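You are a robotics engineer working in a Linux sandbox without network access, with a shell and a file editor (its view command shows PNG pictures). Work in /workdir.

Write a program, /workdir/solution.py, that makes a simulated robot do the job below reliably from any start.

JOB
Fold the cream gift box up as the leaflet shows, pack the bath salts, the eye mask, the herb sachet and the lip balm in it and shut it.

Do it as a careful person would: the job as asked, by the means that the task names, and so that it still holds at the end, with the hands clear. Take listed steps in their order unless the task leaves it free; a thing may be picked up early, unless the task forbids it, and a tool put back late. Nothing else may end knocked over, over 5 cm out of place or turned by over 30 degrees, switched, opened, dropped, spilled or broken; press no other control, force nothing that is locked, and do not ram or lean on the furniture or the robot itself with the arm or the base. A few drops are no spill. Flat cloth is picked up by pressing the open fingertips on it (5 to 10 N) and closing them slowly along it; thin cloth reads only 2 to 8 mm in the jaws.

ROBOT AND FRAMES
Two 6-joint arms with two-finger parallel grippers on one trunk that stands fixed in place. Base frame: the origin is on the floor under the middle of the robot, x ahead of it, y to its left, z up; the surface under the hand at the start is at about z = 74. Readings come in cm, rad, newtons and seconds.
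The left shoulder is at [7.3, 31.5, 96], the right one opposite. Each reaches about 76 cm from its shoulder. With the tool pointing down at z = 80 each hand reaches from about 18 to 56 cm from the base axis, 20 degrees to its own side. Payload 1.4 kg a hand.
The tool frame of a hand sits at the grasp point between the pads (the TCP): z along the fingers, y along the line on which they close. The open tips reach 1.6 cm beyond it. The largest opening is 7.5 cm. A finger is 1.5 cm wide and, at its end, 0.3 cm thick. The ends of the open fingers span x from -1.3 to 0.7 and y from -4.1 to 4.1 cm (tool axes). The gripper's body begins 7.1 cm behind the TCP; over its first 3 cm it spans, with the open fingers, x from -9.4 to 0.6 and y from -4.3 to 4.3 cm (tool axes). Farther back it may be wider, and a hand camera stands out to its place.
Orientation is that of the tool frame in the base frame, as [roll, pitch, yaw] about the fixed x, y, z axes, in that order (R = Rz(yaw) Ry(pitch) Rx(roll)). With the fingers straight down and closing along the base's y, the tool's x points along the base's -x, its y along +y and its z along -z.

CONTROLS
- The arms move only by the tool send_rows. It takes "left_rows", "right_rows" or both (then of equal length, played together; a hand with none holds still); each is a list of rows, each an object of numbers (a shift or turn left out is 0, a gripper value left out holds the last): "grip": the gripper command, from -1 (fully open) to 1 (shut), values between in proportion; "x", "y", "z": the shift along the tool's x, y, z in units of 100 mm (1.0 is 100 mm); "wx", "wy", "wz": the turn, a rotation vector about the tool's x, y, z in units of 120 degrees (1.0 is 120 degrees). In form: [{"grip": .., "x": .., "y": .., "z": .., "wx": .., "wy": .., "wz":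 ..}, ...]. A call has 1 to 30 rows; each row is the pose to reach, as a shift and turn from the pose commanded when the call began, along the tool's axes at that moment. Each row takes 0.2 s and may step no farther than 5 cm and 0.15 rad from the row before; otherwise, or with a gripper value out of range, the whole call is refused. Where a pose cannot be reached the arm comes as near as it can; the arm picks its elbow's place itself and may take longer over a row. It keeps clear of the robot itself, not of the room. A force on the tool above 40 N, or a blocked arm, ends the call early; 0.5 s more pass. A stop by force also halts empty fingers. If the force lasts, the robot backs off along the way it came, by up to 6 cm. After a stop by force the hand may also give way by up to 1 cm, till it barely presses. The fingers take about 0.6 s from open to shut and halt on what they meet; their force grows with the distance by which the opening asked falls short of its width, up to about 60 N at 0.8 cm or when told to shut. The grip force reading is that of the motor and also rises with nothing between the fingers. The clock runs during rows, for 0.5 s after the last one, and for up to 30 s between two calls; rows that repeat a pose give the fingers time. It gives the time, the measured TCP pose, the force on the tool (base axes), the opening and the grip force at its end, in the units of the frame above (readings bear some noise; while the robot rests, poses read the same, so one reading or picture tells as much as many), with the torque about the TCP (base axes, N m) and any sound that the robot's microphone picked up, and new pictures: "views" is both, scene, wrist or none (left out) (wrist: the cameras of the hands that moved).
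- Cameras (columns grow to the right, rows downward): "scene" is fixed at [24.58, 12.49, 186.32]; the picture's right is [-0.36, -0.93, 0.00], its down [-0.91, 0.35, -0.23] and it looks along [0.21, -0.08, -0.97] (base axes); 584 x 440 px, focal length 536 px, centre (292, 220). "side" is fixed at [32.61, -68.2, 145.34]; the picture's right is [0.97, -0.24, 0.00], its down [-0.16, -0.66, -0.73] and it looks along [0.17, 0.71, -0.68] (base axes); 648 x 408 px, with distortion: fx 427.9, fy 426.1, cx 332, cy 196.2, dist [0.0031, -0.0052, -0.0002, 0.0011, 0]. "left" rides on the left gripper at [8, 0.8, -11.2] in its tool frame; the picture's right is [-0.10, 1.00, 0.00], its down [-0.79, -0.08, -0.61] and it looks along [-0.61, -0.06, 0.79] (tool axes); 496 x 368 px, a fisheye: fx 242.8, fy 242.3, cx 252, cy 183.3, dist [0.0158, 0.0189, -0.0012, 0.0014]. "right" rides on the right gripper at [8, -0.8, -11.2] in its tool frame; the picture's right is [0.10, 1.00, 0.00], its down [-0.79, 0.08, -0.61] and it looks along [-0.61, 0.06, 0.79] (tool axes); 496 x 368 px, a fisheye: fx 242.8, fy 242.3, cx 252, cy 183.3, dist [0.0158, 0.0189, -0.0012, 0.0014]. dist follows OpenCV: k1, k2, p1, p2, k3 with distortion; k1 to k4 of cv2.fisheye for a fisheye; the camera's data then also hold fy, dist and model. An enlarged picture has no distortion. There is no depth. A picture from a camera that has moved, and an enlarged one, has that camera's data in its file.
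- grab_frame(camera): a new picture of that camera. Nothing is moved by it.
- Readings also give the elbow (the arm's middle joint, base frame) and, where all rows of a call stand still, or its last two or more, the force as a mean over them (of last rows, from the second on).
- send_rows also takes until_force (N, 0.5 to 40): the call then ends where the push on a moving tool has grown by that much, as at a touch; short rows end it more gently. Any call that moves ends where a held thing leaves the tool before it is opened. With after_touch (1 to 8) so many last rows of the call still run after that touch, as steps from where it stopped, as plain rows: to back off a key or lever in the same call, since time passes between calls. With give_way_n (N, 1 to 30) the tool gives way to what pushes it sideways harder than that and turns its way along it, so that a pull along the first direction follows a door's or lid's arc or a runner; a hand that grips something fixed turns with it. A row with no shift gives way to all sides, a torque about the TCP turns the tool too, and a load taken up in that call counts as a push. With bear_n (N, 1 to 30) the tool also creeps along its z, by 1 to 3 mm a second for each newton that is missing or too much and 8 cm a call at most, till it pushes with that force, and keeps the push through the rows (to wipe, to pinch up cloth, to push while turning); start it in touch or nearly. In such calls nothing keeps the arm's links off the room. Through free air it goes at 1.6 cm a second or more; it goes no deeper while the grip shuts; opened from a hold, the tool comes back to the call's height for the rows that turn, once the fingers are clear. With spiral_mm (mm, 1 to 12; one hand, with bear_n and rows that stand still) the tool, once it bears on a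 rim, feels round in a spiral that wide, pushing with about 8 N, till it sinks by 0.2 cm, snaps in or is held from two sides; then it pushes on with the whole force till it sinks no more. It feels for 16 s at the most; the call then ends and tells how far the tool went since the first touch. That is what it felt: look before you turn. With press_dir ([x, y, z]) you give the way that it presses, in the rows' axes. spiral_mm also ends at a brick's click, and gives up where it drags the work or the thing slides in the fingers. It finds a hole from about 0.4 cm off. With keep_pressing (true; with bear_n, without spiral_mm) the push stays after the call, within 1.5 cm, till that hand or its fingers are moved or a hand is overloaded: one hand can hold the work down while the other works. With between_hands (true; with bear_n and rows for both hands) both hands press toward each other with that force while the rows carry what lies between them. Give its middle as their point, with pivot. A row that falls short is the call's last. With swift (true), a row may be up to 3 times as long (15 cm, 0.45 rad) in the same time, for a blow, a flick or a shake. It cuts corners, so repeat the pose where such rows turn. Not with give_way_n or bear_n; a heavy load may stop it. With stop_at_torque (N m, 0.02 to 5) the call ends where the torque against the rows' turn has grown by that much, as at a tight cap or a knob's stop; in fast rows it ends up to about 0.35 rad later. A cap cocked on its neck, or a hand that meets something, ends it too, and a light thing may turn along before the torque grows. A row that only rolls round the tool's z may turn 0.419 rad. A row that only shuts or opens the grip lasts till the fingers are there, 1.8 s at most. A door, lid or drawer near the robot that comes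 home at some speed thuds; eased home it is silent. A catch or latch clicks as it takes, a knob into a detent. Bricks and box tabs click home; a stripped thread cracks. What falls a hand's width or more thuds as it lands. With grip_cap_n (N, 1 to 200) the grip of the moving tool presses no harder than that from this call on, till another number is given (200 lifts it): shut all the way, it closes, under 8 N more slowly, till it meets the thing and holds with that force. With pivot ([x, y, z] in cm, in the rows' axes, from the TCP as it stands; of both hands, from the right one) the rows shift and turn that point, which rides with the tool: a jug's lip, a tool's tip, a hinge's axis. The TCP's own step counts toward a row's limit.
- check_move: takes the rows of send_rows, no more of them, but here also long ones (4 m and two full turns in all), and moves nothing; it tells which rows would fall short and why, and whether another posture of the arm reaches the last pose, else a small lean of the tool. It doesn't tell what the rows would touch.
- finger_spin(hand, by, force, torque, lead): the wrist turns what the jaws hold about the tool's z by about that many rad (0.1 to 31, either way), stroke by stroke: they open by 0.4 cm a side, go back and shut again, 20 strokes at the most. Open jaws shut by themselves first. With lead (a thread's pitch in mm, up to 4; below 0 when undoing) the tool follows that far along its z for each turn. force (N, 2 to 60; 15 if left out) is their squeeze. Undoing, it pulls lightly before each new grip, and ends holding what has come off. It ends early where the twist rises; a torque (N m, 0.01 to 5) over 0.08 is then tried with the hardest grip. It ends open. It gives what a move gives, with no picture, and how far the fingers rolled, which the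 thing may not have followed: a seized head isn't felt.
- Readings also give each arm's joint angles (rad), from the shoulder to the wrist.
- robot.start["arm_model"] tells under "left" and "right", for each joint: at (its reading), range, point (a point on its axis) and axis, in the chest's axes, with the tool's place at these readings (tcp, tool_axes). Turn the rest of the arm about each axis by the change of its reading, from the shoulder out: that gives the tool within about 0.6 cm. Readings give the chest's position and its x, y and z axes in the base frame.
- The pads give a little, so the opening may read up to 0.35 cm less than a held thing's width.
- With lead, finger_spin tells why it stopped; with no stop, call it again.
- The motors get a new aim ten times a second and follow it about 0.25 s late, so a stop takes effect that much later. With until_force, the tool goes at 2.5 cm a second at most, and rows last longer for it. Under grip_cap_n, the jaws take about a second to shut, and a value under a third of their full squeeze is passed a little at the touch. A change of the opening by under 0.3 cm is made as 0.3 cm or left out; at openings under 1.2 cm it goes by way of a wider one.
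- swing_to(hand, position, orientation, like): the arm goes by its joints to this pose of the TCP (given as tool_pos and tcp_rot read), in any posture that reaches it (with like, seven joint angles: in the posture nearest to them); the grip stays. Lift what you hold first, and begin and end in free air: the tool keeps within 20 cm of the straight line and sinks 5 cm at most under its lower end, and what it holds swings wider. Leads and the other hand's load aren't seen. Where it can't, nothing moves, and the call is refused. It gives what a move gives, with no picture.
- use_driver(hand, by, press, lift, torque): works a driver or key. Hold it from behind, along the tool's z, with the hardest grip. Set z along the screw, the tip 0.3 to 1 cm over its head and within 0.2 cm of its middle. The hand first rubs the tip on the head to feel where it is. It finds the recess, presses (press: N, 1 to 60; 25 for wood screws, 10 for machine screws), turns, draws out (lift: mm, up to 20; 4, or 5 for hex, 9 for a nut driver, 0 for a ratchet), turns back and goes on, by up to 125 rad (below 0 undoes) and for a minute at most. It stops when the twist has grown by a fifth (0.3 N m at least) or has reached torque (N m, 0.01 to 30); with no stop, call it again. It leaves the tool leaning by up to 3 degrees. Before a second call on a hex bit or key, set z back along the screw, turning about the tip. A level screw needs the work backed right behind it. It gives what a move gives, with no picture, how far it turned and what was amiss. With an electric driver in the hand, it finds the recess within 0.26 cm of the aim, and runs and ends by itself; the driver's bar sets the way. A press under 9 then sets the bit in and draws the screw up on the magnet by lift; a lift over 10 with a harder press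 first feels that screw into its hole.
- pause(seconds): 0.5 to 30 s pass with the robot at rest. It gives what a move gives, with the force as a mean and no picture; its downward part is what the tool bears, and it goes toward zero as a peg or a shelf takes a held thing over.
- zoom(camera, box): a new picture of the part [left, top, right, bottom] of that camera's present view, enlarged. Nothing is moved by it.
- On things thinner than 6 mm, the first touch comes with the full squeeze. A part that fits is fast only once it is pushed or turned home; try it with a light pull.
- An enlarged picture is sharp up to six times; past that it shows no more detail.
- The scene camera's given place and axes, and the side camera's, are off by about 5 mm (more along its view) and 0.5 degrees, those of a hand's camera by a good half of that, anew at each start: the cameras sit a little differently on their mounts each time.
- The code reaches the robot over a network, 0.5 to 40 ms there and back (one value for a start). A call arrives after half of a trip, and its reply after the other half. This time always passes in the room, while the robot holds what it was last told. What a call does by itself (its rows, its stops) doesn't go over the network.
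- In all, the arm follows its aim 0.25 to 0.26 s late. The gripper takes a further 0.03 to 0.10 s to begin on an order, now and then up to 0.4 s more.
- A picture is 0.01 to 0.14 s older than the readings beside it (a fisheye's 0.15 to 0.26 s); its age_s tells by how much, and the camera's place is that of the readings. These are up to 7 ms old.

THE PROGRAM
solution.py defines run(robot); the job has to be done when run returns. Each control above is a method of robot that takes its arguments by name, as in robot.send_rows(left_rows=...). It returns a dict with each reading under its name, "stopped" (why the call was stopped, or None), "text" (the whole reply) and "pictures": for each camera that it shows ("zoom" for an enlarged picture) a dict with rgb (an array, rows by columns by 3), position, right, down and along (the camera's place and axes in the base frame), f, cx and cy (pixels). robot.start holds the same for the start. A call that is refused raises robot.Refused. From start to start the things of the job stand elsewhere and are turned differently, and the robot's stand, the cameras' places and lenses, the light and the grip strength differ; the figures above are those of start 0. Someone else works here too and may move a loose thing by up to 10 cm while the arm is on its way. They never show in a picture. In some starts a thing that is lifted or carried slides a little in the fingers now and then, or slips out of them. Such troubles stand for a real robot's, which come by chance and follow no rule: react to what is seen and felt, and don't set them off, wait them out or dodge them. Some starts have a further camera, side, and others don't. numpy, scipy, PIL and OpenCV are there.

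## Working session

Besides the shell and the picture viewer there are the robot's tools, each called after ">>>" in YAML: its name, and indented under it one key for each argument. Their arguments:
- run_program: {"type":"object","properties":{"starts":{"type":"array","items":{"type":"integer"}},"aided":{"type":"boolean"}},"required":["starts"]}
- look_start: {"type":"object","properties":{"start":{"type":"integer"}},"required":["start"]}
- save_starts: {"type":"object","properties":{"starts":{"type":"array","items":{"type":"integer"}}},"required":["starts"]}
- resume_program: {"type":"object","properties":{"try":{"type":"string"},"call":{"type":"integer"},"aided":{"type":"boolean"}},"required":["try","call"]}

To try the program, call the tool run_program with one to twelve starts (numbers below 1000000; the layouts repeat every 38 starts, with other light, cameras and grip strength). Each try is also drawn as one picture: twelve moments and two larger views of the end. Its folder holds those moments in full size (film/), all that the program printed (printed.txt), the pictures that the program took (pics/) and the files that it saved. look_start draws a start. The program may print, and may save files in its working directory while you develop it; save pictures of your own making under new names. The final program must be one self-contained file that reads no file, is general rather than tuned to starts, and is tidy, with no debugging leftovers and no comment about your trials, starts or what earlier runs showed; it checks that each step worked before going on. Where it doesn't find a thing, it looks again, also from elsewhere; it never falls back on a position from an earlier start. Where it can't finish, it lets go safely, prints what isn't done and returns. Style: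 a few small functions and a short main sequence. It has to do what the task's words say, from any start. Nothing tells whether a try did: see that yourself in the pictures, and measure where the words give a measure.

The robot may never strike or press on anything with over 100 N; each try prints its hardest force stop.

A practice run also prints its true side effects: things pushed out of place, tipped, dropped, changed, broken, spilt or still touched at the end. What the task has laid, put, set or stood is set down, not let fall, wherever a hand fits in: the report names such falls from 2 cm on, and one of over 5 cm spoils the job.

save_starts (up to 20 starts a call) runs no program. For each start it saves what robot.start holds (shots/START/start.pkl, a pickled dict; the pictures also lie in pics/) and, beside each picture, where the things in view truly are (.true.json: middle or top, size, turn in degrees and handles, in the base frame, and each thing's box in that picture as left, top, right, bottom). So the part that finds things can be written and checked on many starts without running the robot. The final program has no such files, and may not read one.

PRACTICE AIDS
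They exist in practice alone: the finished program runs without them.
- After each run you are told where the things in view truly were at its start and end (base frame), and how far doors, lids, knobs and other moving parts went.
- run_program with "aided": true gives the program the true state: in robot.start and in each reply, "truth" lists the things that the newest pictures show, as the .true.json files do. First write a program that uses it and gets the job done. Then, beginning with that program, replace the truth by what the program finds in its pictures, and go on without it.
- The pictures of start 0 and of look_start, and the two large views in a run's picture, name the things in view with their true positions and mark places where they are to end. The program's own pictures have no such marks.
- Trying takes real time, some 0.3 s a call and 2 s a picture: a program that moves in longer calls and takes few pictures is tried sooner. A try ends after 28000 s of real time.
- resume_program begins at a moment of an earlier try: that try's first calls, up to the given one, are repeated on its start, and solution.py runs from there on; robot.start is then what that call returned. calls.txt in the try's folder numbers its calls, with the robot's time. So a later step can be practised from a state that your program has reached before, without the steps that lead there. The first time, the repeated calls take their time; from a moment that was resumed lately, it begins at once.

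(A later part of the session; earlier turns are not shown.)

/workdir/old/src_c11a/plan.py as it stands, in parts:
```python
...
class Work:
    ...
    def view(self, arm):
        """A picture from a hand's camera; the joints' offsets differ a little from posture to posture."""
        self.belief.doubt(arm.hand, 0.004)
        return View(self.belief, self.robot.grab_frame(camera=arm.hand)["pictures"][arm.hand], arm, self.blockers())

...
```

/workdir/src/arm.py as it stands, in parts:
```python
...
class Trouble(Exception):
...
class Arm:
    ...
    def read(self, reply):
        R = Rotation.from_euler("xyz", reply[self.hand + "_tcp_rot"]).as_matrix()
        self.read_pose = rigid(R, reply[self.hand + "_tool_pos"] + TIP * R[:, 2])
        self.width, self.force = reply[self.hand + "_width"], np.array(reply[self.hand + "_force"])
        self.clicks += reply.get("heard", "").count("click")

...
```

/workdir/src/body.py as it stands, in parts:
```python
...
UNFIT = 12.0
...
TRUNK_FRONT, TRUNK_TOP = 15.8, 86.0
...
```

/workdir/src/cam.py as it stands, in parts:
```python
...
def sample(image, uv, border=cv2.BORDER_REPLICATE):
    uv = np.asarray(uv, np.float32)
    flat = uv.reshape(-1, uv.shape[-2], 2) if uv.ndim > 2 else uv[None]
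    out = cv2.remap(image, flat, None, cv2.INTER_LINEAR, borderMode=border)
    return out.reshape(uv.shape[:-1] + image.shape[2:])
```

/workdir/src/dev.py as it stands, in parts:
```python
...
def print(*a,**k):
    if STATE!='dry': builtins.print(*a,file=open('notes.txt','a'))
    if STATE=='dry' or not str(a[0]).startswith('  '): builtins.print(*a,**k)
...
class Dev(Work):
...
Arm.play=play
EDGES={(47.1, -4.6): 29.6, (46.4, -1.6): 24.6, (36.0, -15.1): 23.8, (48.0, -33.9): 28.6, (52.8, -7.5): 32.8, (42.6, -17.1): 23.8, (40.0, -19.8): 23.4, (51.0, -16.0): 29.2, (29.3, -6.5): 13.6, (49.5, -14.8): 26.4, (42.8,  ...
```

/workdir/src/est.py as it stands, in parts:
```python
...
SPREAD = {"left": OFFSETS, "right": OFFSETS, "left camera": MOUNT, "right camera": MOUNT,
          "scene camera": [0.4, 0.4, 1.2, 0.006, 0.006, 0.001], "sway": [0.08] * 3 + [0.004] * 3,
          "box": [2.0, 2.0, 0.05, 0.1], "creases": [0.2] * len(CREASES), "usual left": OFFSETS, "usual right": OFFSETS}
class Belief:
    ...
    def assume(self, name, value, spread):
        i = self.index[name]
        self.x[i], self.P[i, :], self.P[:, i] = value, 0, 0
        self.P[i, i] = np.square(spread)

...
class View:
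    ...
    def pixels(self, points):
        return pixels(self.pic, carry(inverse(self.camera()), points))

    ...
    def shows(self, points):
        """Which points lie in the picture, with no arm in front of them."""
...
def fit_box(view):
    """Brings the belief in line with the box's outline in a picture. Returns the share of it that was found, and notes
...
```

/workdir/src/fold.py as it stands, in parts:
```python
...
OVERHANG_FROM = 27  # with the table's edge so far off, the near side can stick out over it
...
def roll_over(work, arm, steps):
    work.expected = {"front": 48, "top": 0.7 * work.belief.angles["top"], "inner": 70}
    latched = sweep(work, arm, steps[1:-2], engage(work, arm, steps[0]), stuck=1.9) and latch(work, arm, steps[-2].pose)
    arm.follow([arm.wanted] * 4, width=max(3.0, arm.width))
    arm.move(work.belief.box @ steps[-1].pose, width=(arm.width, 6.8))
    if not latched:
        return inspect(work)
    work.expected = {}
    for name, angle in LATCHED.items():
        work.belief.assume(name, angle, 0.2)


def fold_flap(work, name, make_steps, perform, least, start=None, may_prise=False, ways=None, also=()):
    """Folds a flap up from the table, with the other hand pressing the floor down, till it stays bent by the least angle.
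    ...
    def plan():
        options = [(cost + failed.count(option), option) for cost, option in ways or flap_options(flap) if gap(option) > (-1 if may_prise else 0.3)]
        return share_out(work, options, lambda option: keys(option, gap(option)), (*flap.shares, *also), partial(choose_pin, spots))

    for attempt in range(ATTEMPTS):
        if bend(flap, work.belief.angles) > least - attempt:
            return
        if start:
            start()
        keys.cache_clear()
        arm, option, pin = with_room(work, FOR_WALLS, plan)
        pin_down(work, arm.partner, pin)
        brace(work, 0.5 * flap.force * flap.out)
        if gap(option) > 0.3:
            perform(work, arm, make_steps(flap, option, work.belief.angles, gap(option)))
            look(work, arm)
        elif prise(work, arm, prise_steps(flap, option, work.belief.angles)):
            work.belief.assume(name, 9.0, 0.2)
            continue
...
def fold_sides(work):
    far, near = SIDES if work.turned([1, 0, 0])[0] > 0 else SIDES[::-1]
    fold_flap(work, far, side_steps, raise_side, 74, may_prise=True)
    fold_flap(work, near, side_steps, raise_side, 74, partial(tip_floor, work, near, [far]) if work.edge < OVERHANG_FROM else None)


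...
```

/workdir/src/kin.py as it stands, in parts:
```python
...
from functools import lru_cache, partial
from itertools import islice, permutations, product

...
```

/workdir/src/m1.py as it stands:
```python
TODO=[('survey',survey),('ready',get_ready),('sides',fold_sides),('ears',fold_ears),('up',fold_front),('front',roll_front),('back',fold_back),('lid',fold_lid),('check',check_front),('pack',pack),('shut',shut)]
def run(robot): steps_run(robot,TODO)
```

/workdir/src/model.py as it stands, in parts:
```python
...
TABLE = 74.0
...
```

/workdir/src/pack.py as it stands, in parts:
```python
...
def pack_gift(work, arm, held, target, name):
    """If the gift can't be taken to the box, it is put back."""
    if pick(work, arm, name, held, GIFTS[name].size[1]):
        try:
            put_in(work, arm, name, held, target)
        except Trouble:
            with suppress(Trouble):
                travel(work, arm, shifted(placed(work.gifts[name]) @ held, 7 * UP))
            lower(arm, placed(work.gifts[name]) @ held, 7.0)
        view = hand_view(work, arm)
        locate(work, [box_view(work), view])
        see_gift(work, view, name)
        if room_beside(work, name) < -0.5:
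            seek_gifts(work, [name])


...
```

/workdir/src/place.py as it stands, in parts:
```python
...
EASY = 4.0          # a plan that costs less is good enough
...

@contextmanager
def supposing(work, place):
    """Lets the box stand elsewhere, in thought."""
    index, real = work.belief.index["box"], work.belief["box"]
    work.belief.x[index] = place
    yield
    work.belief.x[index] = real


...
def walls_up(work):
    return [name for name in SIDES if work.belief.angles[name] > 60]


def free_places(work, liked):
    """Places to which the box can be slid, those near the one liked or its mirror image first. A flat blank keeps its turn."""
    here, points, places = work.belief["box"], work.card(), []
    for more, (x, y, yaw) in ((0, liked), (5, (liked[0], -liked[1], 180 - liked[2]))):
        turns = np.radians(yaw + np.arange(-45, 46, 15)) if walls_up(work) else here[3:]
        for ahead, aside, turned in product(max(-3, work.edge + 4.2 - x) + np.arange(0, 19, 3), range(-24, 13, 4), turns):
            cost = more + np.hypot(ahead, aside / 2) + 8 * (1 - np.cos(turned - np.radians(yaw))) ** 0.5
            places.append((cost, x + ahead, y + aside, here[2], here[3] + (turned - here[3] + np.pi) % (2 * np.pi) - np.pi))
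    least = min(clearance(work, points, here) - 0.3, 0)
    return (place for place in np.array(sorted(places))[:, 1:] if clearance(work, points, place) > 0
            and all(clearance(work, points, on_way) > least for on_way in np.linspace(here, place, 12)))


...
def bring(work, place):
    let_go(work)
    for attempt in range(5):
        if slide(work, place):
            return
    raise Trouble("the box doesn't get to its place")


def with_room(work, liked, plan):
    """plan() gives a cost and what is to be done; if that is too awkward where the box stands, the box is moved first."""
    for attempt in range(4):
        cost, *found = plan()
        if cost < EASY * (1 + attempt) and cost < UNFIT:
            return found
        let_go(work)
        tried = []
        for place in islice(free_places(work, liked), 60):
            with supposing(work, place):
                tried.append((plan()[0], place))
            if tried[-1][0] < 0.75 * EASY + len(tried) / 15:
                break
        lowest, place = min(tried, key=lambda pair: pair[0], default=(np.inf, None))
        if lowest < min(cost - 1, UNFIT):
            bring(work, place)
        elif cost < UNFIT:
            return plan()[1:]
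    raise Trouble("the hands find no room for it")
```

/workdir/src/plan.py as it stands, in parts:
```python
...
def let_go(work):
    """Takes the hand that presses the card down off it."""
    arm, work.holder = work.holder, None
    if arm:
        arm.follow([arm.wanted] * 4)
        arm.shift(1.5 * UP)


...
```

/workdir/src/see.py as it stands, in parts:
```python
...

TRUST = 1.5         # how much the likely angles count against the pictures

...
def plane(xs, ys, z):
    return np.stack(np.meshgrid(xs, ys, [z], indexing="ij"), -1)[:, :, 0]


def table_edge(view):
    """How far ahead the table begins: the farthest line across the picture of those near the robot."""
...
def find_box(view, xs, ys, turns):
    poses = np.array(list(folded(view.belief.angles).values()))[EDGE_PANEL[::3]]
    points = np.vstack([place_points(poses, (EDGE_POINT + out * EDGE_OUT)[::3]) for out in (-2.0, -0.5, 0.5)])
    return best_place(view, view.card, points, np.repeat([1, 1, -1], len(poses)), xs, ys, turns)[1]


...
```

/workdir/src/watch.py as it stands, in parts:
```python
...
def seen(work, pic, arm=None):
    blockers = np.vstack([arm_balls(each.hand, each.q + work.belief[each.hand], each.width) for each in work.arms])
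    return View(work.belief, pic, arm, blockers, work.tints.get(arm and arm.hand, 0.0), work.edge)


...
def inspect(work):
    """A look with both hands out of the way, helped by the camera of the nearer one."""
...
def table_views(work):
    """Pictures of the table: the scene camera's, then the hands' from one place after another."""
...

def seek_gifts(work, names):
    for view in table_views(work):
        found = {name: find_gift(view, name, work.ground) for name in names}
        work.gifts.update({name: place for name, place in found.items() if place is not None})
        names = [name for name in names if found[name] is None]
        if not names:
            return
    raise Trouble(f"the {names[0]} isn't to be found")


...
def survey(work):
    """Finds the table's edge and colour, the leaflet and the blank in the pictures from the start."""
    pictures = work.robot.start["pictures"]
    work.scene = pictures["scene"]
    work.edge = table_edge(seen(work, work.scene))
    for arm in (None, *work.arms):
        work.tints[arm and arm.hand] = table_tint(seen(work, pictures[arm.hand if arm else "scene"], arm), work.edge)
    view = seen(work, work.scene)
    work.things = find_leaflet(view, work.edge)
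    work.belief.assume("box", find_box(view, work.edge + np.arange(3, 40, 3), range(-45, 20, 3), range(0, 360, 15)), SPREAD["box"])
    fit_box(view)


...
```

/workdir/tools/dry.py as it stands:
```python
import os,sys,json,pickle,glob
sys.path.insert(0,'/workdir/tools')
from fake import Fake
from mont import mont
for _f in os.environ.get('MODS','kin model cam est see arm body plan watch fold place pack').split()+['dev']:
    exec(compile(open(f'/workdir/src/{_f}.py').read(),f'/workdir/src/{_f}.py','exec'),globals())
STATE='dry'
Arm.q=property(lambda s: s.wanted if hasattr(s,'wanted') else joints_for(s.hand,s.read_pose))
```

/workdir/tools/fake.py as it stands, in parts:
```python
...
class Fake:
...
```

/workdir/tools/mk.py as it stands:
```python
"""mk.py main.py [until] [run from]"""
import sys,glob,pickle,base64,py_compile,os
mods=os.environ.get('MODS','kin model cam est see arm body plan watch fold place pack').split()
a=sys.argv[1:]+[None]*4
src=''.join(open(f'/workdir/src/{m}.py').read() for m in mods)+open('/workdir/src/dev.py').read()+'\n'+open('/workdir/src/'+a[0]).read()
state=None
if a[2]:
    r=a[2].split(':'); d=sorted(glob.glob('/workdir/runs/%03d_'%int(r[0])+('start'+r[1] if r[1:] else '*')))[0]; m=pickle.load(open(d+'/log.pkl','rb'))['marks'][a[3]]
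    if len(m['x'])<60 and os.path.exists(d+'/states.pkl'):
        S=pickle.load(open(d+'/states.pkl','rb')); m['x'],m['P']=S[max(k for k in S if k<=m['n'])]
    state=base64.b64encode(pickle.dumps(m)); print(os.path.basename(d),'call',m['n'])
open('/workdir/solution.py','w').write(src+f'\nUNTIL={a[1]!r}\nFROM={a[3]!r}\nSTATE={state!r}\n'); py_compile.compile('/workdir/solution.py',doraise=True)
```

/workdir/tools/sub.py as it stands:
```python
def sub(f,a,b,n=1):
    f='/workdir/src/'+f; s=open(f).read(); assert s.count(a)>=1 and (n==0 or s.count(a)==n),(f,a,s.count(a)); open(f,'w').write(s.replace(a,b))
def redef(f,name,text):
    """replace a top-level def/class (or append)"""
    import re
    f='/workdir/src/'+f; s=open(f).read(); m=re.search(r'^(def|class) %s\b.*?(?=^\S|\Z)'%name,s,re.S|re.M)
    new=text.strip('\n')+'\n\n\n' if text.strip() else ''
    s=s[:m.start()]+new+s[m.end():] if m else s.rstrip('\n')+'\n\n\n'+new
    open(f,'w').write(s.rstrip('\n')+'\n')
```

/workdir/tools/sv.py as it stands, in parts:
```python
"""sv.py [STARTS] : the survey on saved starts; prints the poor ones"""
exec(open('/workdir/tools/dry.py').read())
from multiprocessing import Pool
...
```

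View /tmp/m.png

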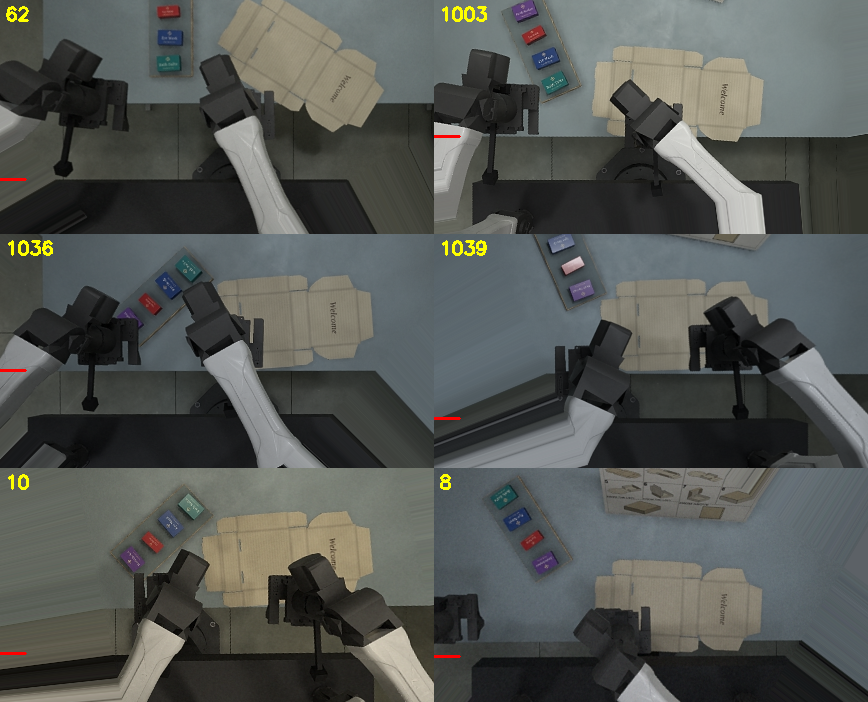

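```bash
cd /workdir; cat > /tmp/e.py <<'E'
exec(open('/workdir/tools/sub.py').read())
redef('see.py','table_edge','''def table_edge(view):
    """How far ahead the table begins: the clearest line across the picture beyond the robot's trunk."""
    xs = np.arange(TRUNK_FRONT + 1, 44, 0.2)
    points = plane(xs, np.arange(-60, 50, 0.5), TABLE)
    shown = view.shows(points.reshape(-1, 3)).reshape(len(xs), -1)
    colour = np.log(sample(view.pic["rgb"], view.pixels(points)) + 10.0)
    steps = [np.linalg.norm(np.median(step[both], 0)) if both.sum() > 20 else 0.0 for step, both in zip(colour[4:] - colour[:-4], shown[4:] & shown[:-4])]
    view.steps = np.array(steps)
    return xs[2 + np.argmax(steps)]
''')
E
python3 /tmp/e.py; cat > /tmp/a.py <<'E'
exec(open('/workdir/tools/dry.py').read())
D={}
for s in sorted(map(int,os.listdir('shots'))):
    w=Dev(Fake(s)); w.scene=w.robot.start['pictures']['scene']; v=seen(w,w.scene); e=table_edge(v); k=v.steps.argmax()
    D.setdefault(s%38,[]).append(f"{e:.1f}({v.steps[k]:.2f}/{np.delete(v.steps,range(max(k-7,0),min(k+8,len(v.steps)))).max():.2f})".replace('0.','.').replace('(.','(').replace('/.','/') if 0 else f"{e:.1f}({100*v.steps[k]:.0f}/{100*np.delete(v.steps,range(max(k-7,0),min(k+8,len(v.steps)))).max():.0f})")
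print(' | '.join(f'{k}: '+' '.join(v) for k,v in D.items()))
E
python3 /tmp/a.py
```

```text
0: 29.4(145/60) 17.2(104/93) | 1: 24.6(123/54) 24.0(129/9) | 2: 23.8(79/6) 23.4(154/4) | 3: 28.2(55/5) 28.2(50/7) | 4: 32.8(109/12) 34.0(78/7) | 5: 23.8(67/6) 23.2(62/2) | 6: 23.4(107/3) 24.6(64/4) | 7: 29.0(121/9) 28.2(166/9) | 8: 18.0(35/6) 18.6(21/8) | 9: 26.8(170/6) 28.0(81/4) | 10: 28.6(79/4) 29.2(108/7) | 11: 18.4(37/4) 19.0(18/6) | 12: 29.2(112/7) 29.4(141/65) 28.6(106/4) | 13: 29.2(40/6) 27.6(122/10) 28.2(123/16) | 14: 19.8(33/14) 19.0(53/7) | 15: 28.0(72/5) 29.2(138/8) | 16: 34.0(135/12) 32.8(128/10) | 17: 24.0(152/7) 25.2(70/2) | 18: 34.0(119/12) 33.4(93/9) | 19: 28.2(99/8) 28.2(127/7) | 20: 26.8(112/1) 28.4(102/7) | 21: 26.8(61/2) 28.4(86/2) | 22: 28.2(132/10) 28.4(79/3) | 23: 33.8(111/11) 33.8(112/11) | 24: 38.8(148/8) 39.0(83/8) 37.8(76/10) 39.2(124/10) 37.2(57/4) 38.4(90/10) 38.6(45/4) 39.6(55/4) 38.0(108/8) 37.2(33/2) | 25: 18.8(82/5) 17.4(147/21) | 26: 33.4(37/2) 32.6(102/10) | 27: 20.0(32/10) 20.0(85/3) | 28: 28.6(98/9) 28.4(145/8) | 29: 22.0(88/2) 24.8(83/7) | 30: 24.8(84/7) 23.4(131/7) | 31: 29.0(115/11) 29.0(83/8) | 32: 24.4(133/28) 23.4(71/4) | 33: 28.8(104/7) 29.2(146/16) | 34: 23.6(148/2) 21.8(89/2) | 35: 17.2(89/80) 22.2(69/4) | 36: 33.4(139/11) 33.4(130/8) | 37: 19.4(31/8) 18.8(52/10)
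```

```bash
cd /workdir; cat > /tmp/e.py <<'E'
exec(open('/workdir/tools/sub.py').read())
redef('see.py','table_edge','''def table_edge(view):
    """How far ahead the table begins: the clearest line across the picture. The nearest ones may be the robot's trunk, and count for less."""
    xs = np.arange(TRUNK_FRONT, 44, 0.2)
    points = plane(xs, np.arange(-60, 50, 0.5), TABLE)
    shown = view.shows(points.reshape(-1, 3)).reshape(len(xs), -1)
    colour = np.log(sample(view.pic["rgb"], view.pixels(points)) + 10.0)
    steps = [np.linalg.norm(np.median(step[both], 0)) if both.sum() > 20 else 0.0 for step, both in zip(colour[4:] - colour[:-4], shown[4:] & shown[:-4])]
    view.steps = np.where(xs[2:-2] < TRUNK_FRONT + 4, 0.22 * np.tanh(np.divide(steps, 0.22)), steps)
    return xs[2 + np.argmax(np.where(xs[2:-2] < TRUNK_FRONT + 4, 0.22 * np.tanh(np.divide(steps, 0.22)), steps))]
''')
E
python3 /tmp/e.py; python3 /tmp/a.py | sed -E 's/\(([0-9]{3}|[4-9][0-9])\/[0-9]+\)//g'
```

```text
0: 29.4 29.6 | 1: 24.6 24.0 | 2: 23.8 23.4 | 3: 28.2 28.2 | 4: 32.8 34.0 | 5: 23.8 23.2 | 6: 23.4 24.6 | 7: 29.0 28.2 | 8: 18.0(20/6) 18.6(16/8) | 9: 26.8 28.0 | 10: 28.6 29.2 | 11: 18.4(20/4) 19.0(15/6) | 12: 29.2 29.4 28.6 | 13: 29.2 27.6 28.2 | 14: 20.0(32/14) 19.0(22/7) | 15: 28.0 29.2 | 16: 34.0 32.8 | 17: 24.0 25.2 | 18: 34.0 33.4 | 19: 28.2 28.2 | 20: 26.8 28.4 | 21: 26.8 28.4 | 22: 28.2 28.4 | 23: 33.8 33.8 | 24: 38.8 39.0 37.8 39.2 37.2 38.4 38.6 39.6 38.0 37.2(33/2) | 25: 18.8(22/5) 17.4(22/17) | 26: 33.4(37/3) 32.6 | 27: 20.0(32/10) 20.0 | 28: 28.6 28.4 | 29: 22.0 24.8 | 30: 24.8 23.4 | 31: 29.0 29.0 | 32: 24.4 23.4 | 33: 28.8 29.2 | 34: 23.6 21.8 | 35: 23.8 22.2 | 36: 33.4 33.4 | 37: 19.4(19/8) 18.8(22/10)
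```

```bash
cd /workdir; cat > /tmp/e.py <<'E'
exec(open('/workdir/tools/sub.py').read())
sub('see.py','''    view.steps = np.where(xs[2:-2] < TRUNK_FRONT + 4, 0.22 * np.tanh(np.divide(steps, 0.22)), steps)
''','')
sub('watch.py','''    work.belief.assume("box", find_box(view, work.edge + np.arange(3, 40, 3), range(-45, 20, 3), range(0, 360, 15)), SPREAD["box"])
    fit_box(view)
''','''    seek_box(work, chain([view], table_views(work)))
''')
sub('watch.py','def seek_gifts(work, names):','''def seek_box(work, views):
    belief = work.belief
    for view in views:
        before = belief.x.copy(), belief.P.copy()
        belief.assume("box", find_box(view, work.edge + np.arange(3, 40, 3), range(-45, 25, 3), range(0, 360, 15)), SPREAD["box"])
        if fit_box(view) > 0.5:
            return
        belief.x, belief.P = before
    raise Trouble("the box isn't to be found")


def seek_gifts(work, names):''')
sub('dev.py','(29.3, -6.5): 13.6','(29.3, -6.5): 18.3');sub('dev.py','(42.8, -19.5): 14.4','(42.8, -19.5): 28.9');sub('dev.py','(41.4, -5.6): 14.2','(41.4, -5.6): 28.6')
E
python3 /tmp/e.py; sed -n 1,16p src/kin.py; sed -i 's/from itertools import /from itertools import chain, /' src/kin.py; cat tools/dr.py | head -20; tail -8 tools/t6.py; grep -vE "^    " /tmp/dry31.txt | cut -c1-140 | head -30; python3 tools/views.py 92:69:141
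```

```text
import re
from collections import namedtuple
from contextlib import contextmanager, suppress
from functools import lru_cache, partial
from itertools import islice, permutations, product

import numpy as np
import cv2
from scipy.spatial.distance import cdist
from scipy.spatial.transform import Rotation

# ---------------------------------------------------------------- geometry
# Lengths are in cm. A hand's pose is a 4 x 4 matrix: the tool's axes, placed at the fingertips.

UP = np.array([0.0, 0.0, 1.0])

"""dry run of solution.py: dr.py START"""
import sys,runpy; sys.path.insert(0,'/workdir/tools')
from fake import Fake
Fake.check_move=lambda s,**k:{'text':'ok'}
import os; os.makedirs('/tmp/dry',exist_ok=True); os.chdir('/tmp/dry')
g={}; exec(compile(open('/workdir/solution.py').read(),'solution.py','exec'),g)
g['Arm'].q=property(lambda s: s.wanted if hasattr(s,'wanted') else g['joints_for'](s.hand,s.read_pose))
g['run'](Fake(int(sys.argv[1])))
        except Trouble as e: print('TROUBLE',n,e,w.belief['box'][[0,1,3]]*[1,1,57.3]); pickle.dump(w.state(),open(f'/tmp/dry{s}.pkl','wb')); break
        if n=='survey': print('START',s,(w.belief['box'][[0,1,3]]*[1,1,57.3]).round(),'edge',round(w.edge))
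        if n==os.environ.get('UNTIL'): break
    print('END',w.robot.n,round(w.robot.clock),round(time.time()-t))
  L=o.getvalue().split('\n'); open(f'/tmp/dry{s}.txt','w').write('\n'.join(L))
  return ' '.join(l if l[:3] in('STA','TRO','END') else '/'+next(x for x in L[k::-1] if x[:1]!=' ') for k,l in enumerate(L) if l[:3] in('STA','TRO','END') or 'slid' in l)
if __name__=='__main__':
    for r in Pool(2).imap(one,sys.argv[1:] or range(38)): print(r,flush=True)
survey
START 31 [ 53. -18.  39.] edge 29
ready
sides
  plan 2.3 at [ 43.   -12.    38.62] left (-3, -1, -24) pin [-3. -0.] [-0.51 -0.08  0.86] [-0.2  1.   0. ] 1.6s
  slid True [ 43.   -12.    74.    38.62] [ 43.   -12.    74.    38.62]
  plan 2.3 at [ 43.   -12.    38.62] left (-3, -1, -24) pin [-3.  0.] [-0.51 -0.08  0.86] [-0.2  1.   0. ] 1.4s
  plan 0.9 at [ 43.   -12.    38.62] left (-3, -1, -24) pin stay 0.4s
  plan 1.7 at [40. -4. 20.] right (3, 1, -12) pin [3. 0.] [0.23 0.46 0.86] [-0.4  0.9 -0.4] 10.6s
  slid True [40. -4. 74. 20.] [40. -4. 74. 20.]
  plan 1.7 at [40. -4. 20.] right (3, 1, -12) pin [3. 0.] [0.23 0.46 0.86] [-0.4  0.9 -0.4] 12.6s
ears
  plan 1.1 at [40. -4. 20.] left (-1, 0, 0, 155) pin [ -4.  -15.5] [ 0.04 -0.2   0.98] [ 0.2 -1.  -0.2] 1.6s
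  plan 0.2 at [40. -4. 20.] right (-1, 0, 0, 155) pin [ 4. 23.] [0.01 0.21 0.98] [-1.  0. -0.] 2.4s
  plan -0.9 at [40. -4. 20.] right (1, 0, 0, 155) pin stay 7.2s
  plan 0.7 at [40. -4. 20.] right (1, 15, -20, 155) pin stay 2.4s
up
  plan 4.9 at [40. -4. 20.] left ('side-', 3, -30, 1, 33) pin [-5.   -9.91] [-0.4  -0.51  0.77] [-0.8  0.6 -0. ] 5.9s
  plan 2.0 at [34.  0.  5.] right ('side+', 0, -15, 1, 42) pin [ 2.5  -9.91] [-0.45  0.25  0.86] [ 0.5  0.9 -0. ] 7.6s
  slid True [34.  0. 74.  5.] [34.  0. 74.  5.]
  plan 2.0 at [34.  0.  5.] right ('side+', 0, -15, 1, 42) pin [ 2.5  -9.91] [-0.45  0.25  0.86] [ 0.5  0.9 -0. ] 4.5s
  plan 0.3 at [34.  0.  5.] right (0, 1, 0) pin [0. 0.] [-0.18  0.1   0.98] [-0.5 -0.9  0. ] 0.2s
front
  plan 1.2 at [34.  0.  5.] right (1, 0, -15, 12, 118) pin stay 2.4s
  plan 0.9 at [34.  0.  5.] right (6.3, 1, -25) pin [0.  2.5] [0.07 0.37 0.93] [ 0.8  0.5 -0.3] 0.6s
back
  plan 3.8 at [34.  0.  5.] right ('side-', 0, 15, -1, 33) pin [5.   9.91] [0.12 0.63 0.77] [-1.   0.2 -0. ] 3.4s
  plan 1.5 at [34.  0.  5.] left (-1, 42, 3, 15) pin [0. 5.] [-0.15 -0.34  0.93] [-0.9  0.4 -0. ] 5.4s
lid
  plan 1.1 at [ 48.    -9.   125.01] right (15, 20) pin [ 3.  -2.5] [ 0.39 -0.34  0.86] [ 0.6 -0.6 -0.5] 7.9s
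```

View /workdir/runs/092_start69/pics/000_scene.png

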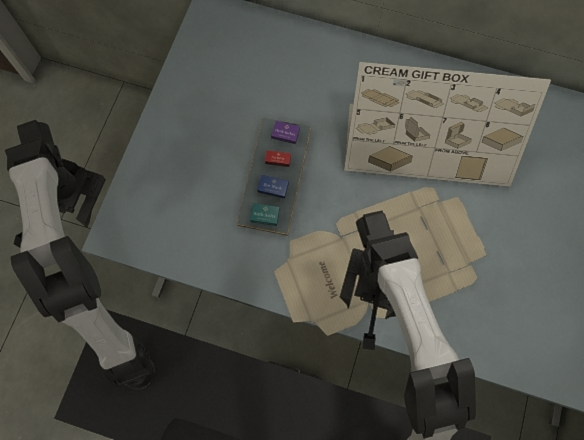

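```bash
cd /workdir; cat > /tmp/e.py <<'E'
exec(open('/workdir/tools/sub.py').read())
sub('place.py','''    for more, (x, y, yaw) in ((0, liked), (5, (liked[0], -liked[1], 180 - liked[2]))):
''','''    for x, y, yaw in (liked, (liked[0], -liked[1], 180 - liked[2])):
        more = 3 * (1 - np.cos(here[3] - np.radians(yaw))) if walls_up(work) else 5 * (y > 0)
''')
redef('place.py','with_room','''def with_room(work, liked, plan):
    """plan() gives a cost and what is to be done; if that is too awkward where the box stands, the box is moved first."""
    for attempt in range(4):
        cost, *found = plan()
        if cost < EASY * (1 + attempt) and cost < UNFIT:
            return found
        let_go(work)
        lowest, best = min(cost - 1, UNFIT), None
        for k, place in enumerate(islice(free_places(work, liked), 200)):
            with supposing(work, place):
                lowest, best = min((lowest, best), (plan()[0], place), key=lambda pair: pair[0])
            if lowest < min(0.75 * EASY + k / 15, UNFIT) or k >= 60 and lowest < UNFIT:
                break
        if best is not None:
            bring(work, best)
        elif cost < UNFIT:
            return plan()[1:]
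        else:
            break
    raise NoRoom("the hands find no room for it")
''')
sub('place.py','@contextmanager','class NoRoom(Trouble):\n    pass\n\n\n@contextmanager')
sub('fold.py','''    fold_flap(work, near, side_steps, raise_side, 74, partial(tip_floor, work, near, [far]) if work.edge < OVERHANG_FROM else None)
''','''    if work.edge > OVERHANG_FROM:
        with suppress(NoRoom):
            return fold_flap(work, near, side_steps, raise_side, 74)
    fold_flap(work, near, side_steps, raise_side, 74, partial(tip_floor, work, near, [far]))
''')
sub('plan.py','''            inspect(work)
    job(work)''','''            with suppress(Trouble):
                inspect(work)
    job(work)''')
E
python3 /tmp/e.py; cat src/pack.py; python3 tools/mk.py m1.py front 92:54 up
```

```text
# ---------------------------------------------------------------- packing

BERTHS = list(product((-3.7, 3.7), (-2.7, 3.6)))
INSIDE = np.array([[-8.5, -7.05], [8.5, 7.4]])
GIFT_GRIP = 8.0
CARRY_HEIGHT = TABLE + 9.0
GRASPS = [((pitch / 35) ** 2 + (roll / 8) ** 2, (camera, pitch, roll))
          for camera, pitch, roll in product((1, -1), (0, 15, 30, 42, -15), (0, 9, -9))]


def grasp(camera, pitch, roll):
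    """The hand's pose in a gift's own frame, with the jaws across its width."""
    R = turn(UP, 90 - 90 * camera) @ turn([1, 0, 0], roll) @ turn([0, 1, 0], pitch) @ frame(-UP, [1, 0, 0])
    return rigid(R, R @ [0.5, 0, 0.5])


def berth_pose(name, berth, way, pitch, roll):
    """A gift in the box; it may be set down on one edge first."""
    R = turn(UP, way) @ turn([1, 0, 0], roll) @ turn([0, 1, 0], pitch)
    return rigid(R, [*berth, CARD + np.abs(R[2]) @ GIFTS[name].size / 2])


def reach_cost(work, arm, pose, width):
    """For fingers that go down among the gifts."""
    if joint_margin(arm.hand, pose) < 0.06:
        return np.inf
    return awkward(work, arm.hand, joints_for(arm.hand, shifted(pose, 3.5 * UP)), width, work.panels({}))[0]


def plan_packing(work, name, berth):
    """The cost, the arm, its grasp and the gift's pose in the box."""
    width, options = GIFTS[name].size[1], []
    for arm, (cost, option) in product(work.arms, GRASPS):
        cost += reach_cost(work, arm, placed(work.gifts[name]) @ grasp(*option), OPEN)
        options += [(cost + (pitch / 10) ** 2 + (roll / 15) ** 2, (arm, grasp(*option), berth_pose(name, berth, way, pitch, roll)))
                    for way, pitch, roll in product((0, 180), (0, -10, 10), (0, -12, 12)) if cost < UNFIT]

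    def cost(option, budget):
        pose = option[2] @ option[1]
        return stroke_cost(work, option[0], [Step(pose, width + 1, {}), Step(shifted(pose, 7 * UP), width + 1, {})], ("floor",))[0]

    best, lowest = cheapest(options, cost)
    return (lowest, *(best or (None,) * 3))


def next_gift(work, names):
    """The plan for the first of these gifts; the berths are shared out so that the others get in, too."""
    free = [berth for berth in BERTHS if berth not in work.packed.values()]
    plans = {pair: plan_packing(work, *pair) for pair in product(names, free)}
    berths = min(permutations(free), key=lambda berths: sum(min(plans[pair][0], 20 + 10 * (pair[0] == names[0])) for pair in zip(names, berths)))
    return (*plans[names[0], berths[0]], names[0], berths[0])


def grasp_cost(work, place):
    return min(cost + reach_cost(work, arm, placed(place) @ grasp(*option), OPEN) for arm, (cost, option) in product(work.arms, GRASPS))


def draw_nearer(work, name):
    """Takes a far gift by its ends and brings it along the board to where a hand can grip its sides."""
    def cost(option, budget):
        return max(reach_cost(work, option[0], placed(place) @ option[1], OPEN) for place in (here, there))

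    here = work.gifts[name]
    there = min((np.array([*carry(work.board, [0, y, 0])[:2], *here[2:]]) for y in range(-11, 12, 2)),
                key=lambda place: grasp_cost(work, place) + abs(np.linalg.norm(place - here) - 6) / 8)
    best, lowest = cheapest([((pitch / 35) ** 2 + (roll / 8) ** 2 + abs(y), (arm, rigid(turn(UP, 90), [0, y, 0.1]) @ grasp(camera, pitch, roll)))
                             for arm, camera, pitch, roll, y in product(work.arms, (1, -1), (15, 30, 42, 51, -20, -33), (0, 7, -7), (0, 1, -1))], cost)
    if lowest > UNFIT:
        raise Trouble(f"the {name} is out of reach")
    arm, held = best
    if pick(work, arm, name, held, GIFTS[name].size[0]):
        lower(arm, placed(there) @ held, 3.5)
        work.gifts[name] = there


def pick(work, arm, name, held, width):
    """Comes over a gift, following it if it has been moved, and takes it up. Tells whether it is in the hand."""
    park(work, arm.partner)
    for _ in range(3):
        if reach_cost(work, arm, placed(work.gifts[name]) @ held, OPEN) > UNFIT:
            return False
        travel(work, arm, shifted(placed(work.gifts[name]) @ held, 3.5 * UP), min(width + 2.6, OPEN))
        if see_gift(work, hand_view(work, arm), name) < 1.5:
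            break
    else:
        return False
    pose = placed(work.gifts[name]) @ held
    arm.move(shifted(pose, 2.5 * UP), pace=1.0)
    arm.settle(0.12)
    arm.move(pose, pace=0.6)
    arm.settle(0.25)
    arm.grip(0, hold=4, squeeze=GIFT_GRIP)
    gripped = abs(arm.width - width) < 0.6
    if not gripped:
        arm.grip(OPEN)
    arm.shift(3.5 * UP, pace=1.2)
    return gripped and abs(arm.width - width) < 0.6


def lower(arm, pose, height):
    """Comes down from that height, sets a gift down, lets go of it and rises again."""
    arm.move(shifted(pose, height * UP), shifted(pose, 3 * UP), pace=1.0)
    arm.settle(0.15)
    arm.move(shifted(pose, 0.8 * UP), pace=0.5)
    arm.settle(0.15)
    arm.move(pose, pace=0.4, push=-1.5 * UP, hold=1)
    arm.press(0 * UP)
    arm.grip(min(arm.width + 1.6, OPEN), hold=1)
    arm.shift(height * UP, pace=1.2)


def put_in(work, arm, name, held, target):
    """Carries a gift into the box, following the box if it has been moved."""
    arm.move(arm.goal @ rigid(np.eye(3), (CARRY_HEIGHT - arm.goal[2, 3]) / arm.goal[2, 2] * UP), pace=1.5)
    for _ in range(3):
        travel(work, arm, at_height(work.belief.box @ target @ held, CARRY_HEIGHT))
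        view = hand_view(work, arm)
        if arm.width < GIFTS[name].size[1] - 0.7:
            return
        if locate(work, [box_view(work), view]) < 2:
            return lower(arm, work.belief.box @ target @ find_in_hand(view, name, held), 7.5)
    raise Trouble("the box doesn't stay in its place")


def pack_gift(work, arm, held, target, name):
    """If the gift can't be taken to the box, it is put back."""
    if pick(work, arm, name, held, GIFTS[name].size[1]):
        try:
            put_in(work, arm, name, held, target)
        except Trouble:
            with suppress(Trouble):
                travel(work, arm, shifted(placed(work.gifts[name]) @ held, 7 * UP))
            lower(arm, placed(work.gifts[name]) @ held, 7.0)
        view = hand_view(work, arm)
        locate(work, [box_view(work), view])
        see_gift(work, view, name)
        if room_beside(work, name) < -0.5:
            seek_gifts(work, [name])


def room_beside(work, name):
    """The least gap between a gift and the box's walls; negative if it isn't within them."""
    corners = carry(inverse(work.belief.box) @ placed(work.gifts[name]), CORNERS * GIFTS[name].size)[:, :2]
    return min((corners - INSIDE[0]).min(), (INSIDE[1] - corners).min())


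def pack(work):
    let_go(work)
    for attempt in range(14):
        left = [name for name in GIFTS if name not in work.packed]
        near = [name for name in left if grasp_cost(work, work.gifts[name]) < 2.5]
        if not left:
            return
        if not near:
            draw_nearer(work, min(left, key=lambda name: work.gifts[name][0]))
            continue
        arm, held, target, name, berth = with_room(work, FOR_PACKING, lambda: next_gift(work, near))
        pack_gift(work, arm, held, target, name)
        if room_beside(work, name) > -0.5:
            work.packed[name] = berth
    raise Trouble("the gifts don't get into the box")


# ---------------------------------------------------------------- shutting

FRONT = ("front", "top", "inner", "front ear+", "front ear-")
BACK = ("back", "lid", "back ear+", "back ear-")
AJAR = 67           # the lid is held so while the other hand comes to the tuck flap
TUCKED = 110        # bent so far, the flap passes behind the front wall


def rolled(roll, pitch, camera):
    return turn([1, 0, 0], roll) @ turn([0, 1, 0], pitch) @ frame(-UP, [camera, 0, 0])


def lowering_steps(now, spot, pitch, camera):
    """Shut fingers push on the lid close to the hinge: the wings clear the ears only once the back wall is upright."""
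    stops, steps = [(now["back"], now["lid"], min(now["back"] + now["lid"] - 117, -25), 0)], []
    stops += [(back, max(lid, now["lid"]), *more) for back, lid, *more in ((58, 42, -32, 3.5), (91, 50, -25, 5))
              if back > min(now["back"] + 10, 80)]
    for back, lid, roll, load in stages(*stops, by=4):
        angles = {"back": back, "lid": lid}
        panel = folded(angles)["lid"]
        steps.append(Step(rigid(rolled(roll, pitch, camera), carry(panel, [spot, 15.7, -0.05])), 0.0, angles, panel[:3, :3], load))
    return [steps[0]._replace(pose=shifted(steps[0].pose, steps[0].axes @ [0, 2, -2])), *steps]


def astride(lid, spot, pitch, camera, lift=0.0):
    """Open jaws over the hinge: one fingertip holds the lid at that angle, the other backs the wall unless it is lifted."""
    roll = (lid - 104) / 1.06 + 15 * lift
    tip = [spot, 7.9 + 0.9 * lift, 3.6 + 1.7 * lift] - turn([1, 0, 0], roll)[:, 1] * OPEN / 2
    return Step(rigid(rolled(roll, pitch, camera), tip), OPEN, {"back": 89, "lid": lid}, turn([1, 0, 0], 89 + lid), 2.0)


def tuck_step(stop, lid, flap, lever, load=0.0):
    """The hand that backed the box pushes on the tuck flap's outer face, so far from its crease."""
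    angles = {"back": 89, "lid": lid, "flap": flap}
    panel = folded(angles)["flap"]
    return Step(rigid(stop[:3, :3], carry(panel, [stop[0, 3], 27.6 + lever, -0.1])), 0.0, angles, panel[:3, :3], load)


def choose_stop(work, arm, steps, others):
    """Shut fingers before the front wall, leaning away from it; the box would slide off otherwise."""
    def cost(stop, budget):
        keys = [Step(stop, 0.0, {}), tuck_step(stop, AJAR - 8, 30, 3), tuck_step(stop, AJAR, TUCKED, 3, 4), tuck_step(stop, 80, TUCKED, 2.6, 4)]
        return stroke_cost(work, arm, keys, ("flap", "lid", *FRONT), others)[0]

    return cheapest([((pitch / 30) ** 2 + abs(spot - steps[0].pose[0, 3]) / 3 + abs(roll - 50) / 20, rigid(rolled(roll, pitch, camera), [spot, -8.1, 3.3]))
                     for spot, camera, roll, pitch in product((0, -2, 2), (1, -1), (42, 50), (0, -15, 15, -30, 30))], cost)


def feel_lid(work, arm):
    """The lid's angle, as told by the fingertip that lies on it."""
    tips = carry(inverse(work.belief.box) @ arm.pose, [[0, side * OPEN / 2, 0] for side in (1, -1)])
    _, y, z = tips[tips[:, 1].argmin()] - [0, 8.05, 5.2]
    work.belief.assume("back", 89, 0.5)
    work.belief.assume("lid", np.degrees(np.arctan2(z, y)) % 360 - 89, 1.5)
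    return work.belief.angles["lid"]


def set_ajar(work):
    """One hand backs the box while the other lowers the lid. Returns that other arm, its option and the first one's pose."""
    def keys(option):
        steps = lowering_steps(work.belief.angles, *option)
        return [astride(85, *option), astride(AJAR, *option), astride(AJAR, *option, 1), *steps[::-4], *steps[:2]]

    options = [((pitch / 25) ** 2 + abs(spot) / 5, (spot, pitch, camera)) for spot, pitch, camera in product((0, -2, 2), (0, 12, -12, 24, -24), (1, -1))]
    arm, option, stop = with_room(work, FOR_SHUTTING, lambda: share_out(work, options, keys, BACK, choose_stop))
    stand_back(work, arm)
    travel(work, arm.partner, work.belief.box @ shifted(stop, [0, -1.8, 0]), 0)
    aim(work, arm.partner)
    arm.partner.move(work.belief.box @ stop, pace=0.4)
    travel(work, arm, work.belief.box @ lowering_steps(work.belief.angles, *option)[0].pose, 0)
    aim(work, arm)
    if not sweep(work, arm, lowering_steps(work.belief.angles, *option), stuck=2.0):
        raise Trouble("the lid catches on the walls")
    arm.move(work.belief.box @ astride(AJAR, *option, 1).pose, pace=0.15, push=work.turned([0, -2, -2]), width=(0, OPEN), hold=2)
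    arm.partner.move(*[work.belief.box @ shifted(stop, [0, -3, up]) for up in (0.5, 7.5)], pace=1.2)
    feel_lid(work, arm)
    work.note(arm, astride(AJAR, *option, 1), work.belief["lid"])
    aim(work, arm)
    sweep(work, arm, [astride(AJAR, *option, lift) for lift in (0.5, 0, 0)])
    if abs(feel_lid(work, arm) - AJAR) > 12:
        raise Trouble("the lid catches on the walls")
    return arm, option, stop


def tuck_in(work, holder, option, stop):
    """One hand bends the tuck flap in and follows it down behind the front wall as the other lowers the lid."""
    arm, rest, deep = holder.partner, work.belief.angles["flap"], TUCKED + 8 * work.caution
    aim(work, arm)
    lid = work.belief.angles["lid"]
    arm.move(work.belief.box @ tuck_step(stop, lid, rest - 28, 3.0).pose, pace=1.0)
    arm.settle(0.15)
    sweep(work, arm, [tuck_step(stop, lid, *row) for row in stages((rest - 5, 3.0, 0), (deep, 2.5, 3.0), (deep, 2.5, 3.5), by=8)])
    for goal, lever in ((71, 2.3), (75, 2.2), (79, 2.1), (83, 2.0)):
        sweep(work, holder, [astride(goal, *option)._replace(load=3.5, squeeze=-2.0)])
        step = tuck_step(stop, min(feel_lid(work, holder) + 2, 82), deep, lever, 4.0)
        sweep(work, arm, [step])
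    arm.move(*[work.belief.box @ shifted(stop, [0, out, 2.6]) for out in (1.1, -0.6)], pace=0.3)


def press_lid(work, arm, stop):
    """Lightly at first: a tuck flap that has stayed outside holds the lid up."""
    arm.move(*[work.belief.box @ shifted(stop, [0, out, up]) for out, up in ((-2, 3), (-2, 7), (3.6, 7))], pace=1.2)
    arm.settle(0.2)
    arm.move(work.belief.box @ shifted(stop, [0, 3.6, 1.8]), pace=0.4, push=-3.5 * UP, hold=2)
    work.note(arm, tuck_step(stop, 90, 90, 0), arm.force)
    if arm.lack[2] < -0.7:
        raise Trouble("the tuck flap catches on the front wall")
    arm.press(-8 * UP)
    work.robot.pause(seconds=3 * CREEP)
    work.note(arm, tuck_step(stop, 90, 90, 0), arm.force)
    for each in (arm.partner, arm):
        each.press(0 * UP)
        each.move(shifted(each.goal, 3 * UP - 3 * each.goal[:3, 2]), pace=0.7)
        work.note(each, tuck_step(stop, 90, 90, 0), arm.force)


def is_shut(work):
    """Whether the lid hides the gifts and lies level."""
    for name, angle in (("back", 88), ("lid", 93), ("flap", 86)):
        work.belief.assume(name, angle, 0.5)
    withdraw(work)
    view = box_view(work)
    cover = view.at(view.cream, carry(work.belief.box, plane(np.arange(-6, 6.1, 0.5), np.arange(-5, 6.1, 0.5), 5.0))).mean()
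    print("  cover", cover)
    if cover < 0.7:
        return False
    work.expected = {"lid": 92}
    inspect(work)
    return work.belief.angles["back"] + work.belief.angles["lid"] > 174


def shut(work):
    try:
        holder, option, stop = set_ajar(work)
        tuck_in(work, holder, option, stop)
        press_lid(work, holder.partner, stop)
        if not is_shut(work):
            raise Trouble("the lid doesn't stay shut")
    finally:
        work.expected = {"back": 48, "lid": 48, "flap": 65}
092_start54 call 326
```

>>> resume_program:
  try: "092_start54"
  call: 326
  aided: true

```text
start 54: the program ran to its end; ended at 700 s after 74 calls; force stops 0; side effects: gift box is still touched; picture: runs/097_start54/film.png
truly, at the start (base frame, cm): cream gift box middle [45.7, -14.6, 74.1], turned 173.0 degrees; bath salts middle [65.8, 10.7, 76.2], turned 49.0 degrees; cream gift box inside top [45.6, -14.8, 74.3], turned 173.0 degrees; eye mask middle [60.7, 16.2, 76.1], turned 44.0 degrees; herb sachet middle [49.8, 26.8, 76.1], turned 43.0 degrees; lip balm middle [54.9, 21.3, 76.2], turned 50.0 degrees; cream gift box right side middle [34.6, -13.4, 74.1], turned to -0.0 degrees (shut 90.0, open 0.0); cream gift box right front ear middle [35.8, -3.0, 74.1], turned to -0.0 degrees (shut 90.0, open 0.0); cream gift box right back ear middle [33.5, -23.6, 74.1], turned to 0.0 degrees (shut 90.0, open 0.0); cream gift box front wall middle [46.8, -4.3, 74.1], turned to -0.0 degrees (shut 90.0, open 0.0); cream gift box wall top middle [47.2, -1.6, 74.1], turned to -0.0 degrees (shut 90.0, open 0.0); cream gift box back wall middle [44.5, -25.0, 74.1], turned to -0.0 degrees (shut 90.0, open 0.0); cream gift box inner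 wall middle [47.5, 1.2, 74.1], turned to 0.0 degrees (shut 90.0, open 0.0); cream gift box right lid wing middle [33.3, -33.9, 74.1], turned to 0.0 degrees (shut 90.0, open 0.0); cream gift box left side middle [56.7, -15.9, 74.1], turned to 0.0 degrees (shut 90.0, open 0.0); cream gift box left front ear middle [57.9, -5.5, 74.1], turned to -0.0 degrees (shut 90.0, open 0.0)
truly, at the end (base frame, cm): cream gift box middle [37.6, -11.9, 74.1], turned -171.0 degrees; bath salts middle [65.8, 10.7, 76.2], turned 49.0 degrees; cream gift box inside top [37.6, -12.1, 74.3], turned -171.0 degrees; eye mask middle [60.7, 16.2, 76.1], turned 44.0 degrees; herb sachet middle [49.8, 26.8, 76.1], turned 43.0 degrees; lip balm middle [54.9, 21.3, 76.2], turned 50.0 degrees; cream gift box right front ear middle [30.7, -5.3, 76.7], turned to 89.6 degrees (shut 90.0, open 0.0); cream gift box wall top middle [36.4, -4.4, 79.1], turned to 80.6 degrees (shut 90.0, open 0.0); cream gift box inner wall middle [36.5, -4.8, 76.7], turned to 98.4 degrees (shut 90.0, open 0.0); cream gift box front wall middle [36.4, -4.1, 76.6], turned to 89.5 degrees (shut 90.0, open 0.0); cream gift box right side middle [29.0, -13.2, 76.6], turned to 88.9 degrees (shut 90.0, open 0.0); cream gift box right back ear middle [32.9, -20.5, 76.6], turned to 86.4 degrees (shut 90.0, open 0.0); cream gift box left side middle [46.2, -10.6, 76.6], turned to 88.9 degrees (shut 90.0, open 0.0); cream gift box left back ear middle [44.7, -18.9, 76.6], turned to 80.4 degrees (shut 90.0, open 0.0); cream gift box left front ear middle [42.1, -3.5, 76.7], turned to 89.6 degrees (shut 90.0, open 0.0); cream gift box back wall middle [39.1, -22.2, 74.1], turned to 0.0 degrees (shut 90.0, open 0.0)
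truly, parts that move: cream gift box right side turns from 90 (shut) to 0 (open) degrees: -0 at the start, -0 to 136.8 on the way, 88.9 at the end; cream gift box right front ear turns from 90 (shut) to 0 (open) degrees: -0 at the start, -4.8 to 154.6 on the way, 89.6 at the end; cream gift box right back ear turns from 90 (shut) to 0 (open) degrees: 0 at the start, -4.7 to 149.2 on the way, 86.4 at the end; cream gift box front wall turns from 90 (shut) to 0 (open) degrees: -0 at the start, -0.4 to 90.6 on the way, 89.5 at the end; cream gift box wall top turns from 90 (shut) to 0 (open) degrees: -0 at the start, -0.2 to 80.6 on the way, 80.6 at the end; cream gift box back wall turns from 90 (shut) to 0 (open) degrees: -0 at the start, -6.1 to 0.8 on the way, 0 at the end; cream gift box inner wall turns from 90 (shut) to 0 (open) degrees: 0 at the start, 0 to 126.9 on the way, 98.4 at the end; cream gift box right lid wing turns from 90 (shut) to 0 (open) degrees: 0 at the start, 0 to 0 on the way, 0 at the end
== front 400 t=700
```

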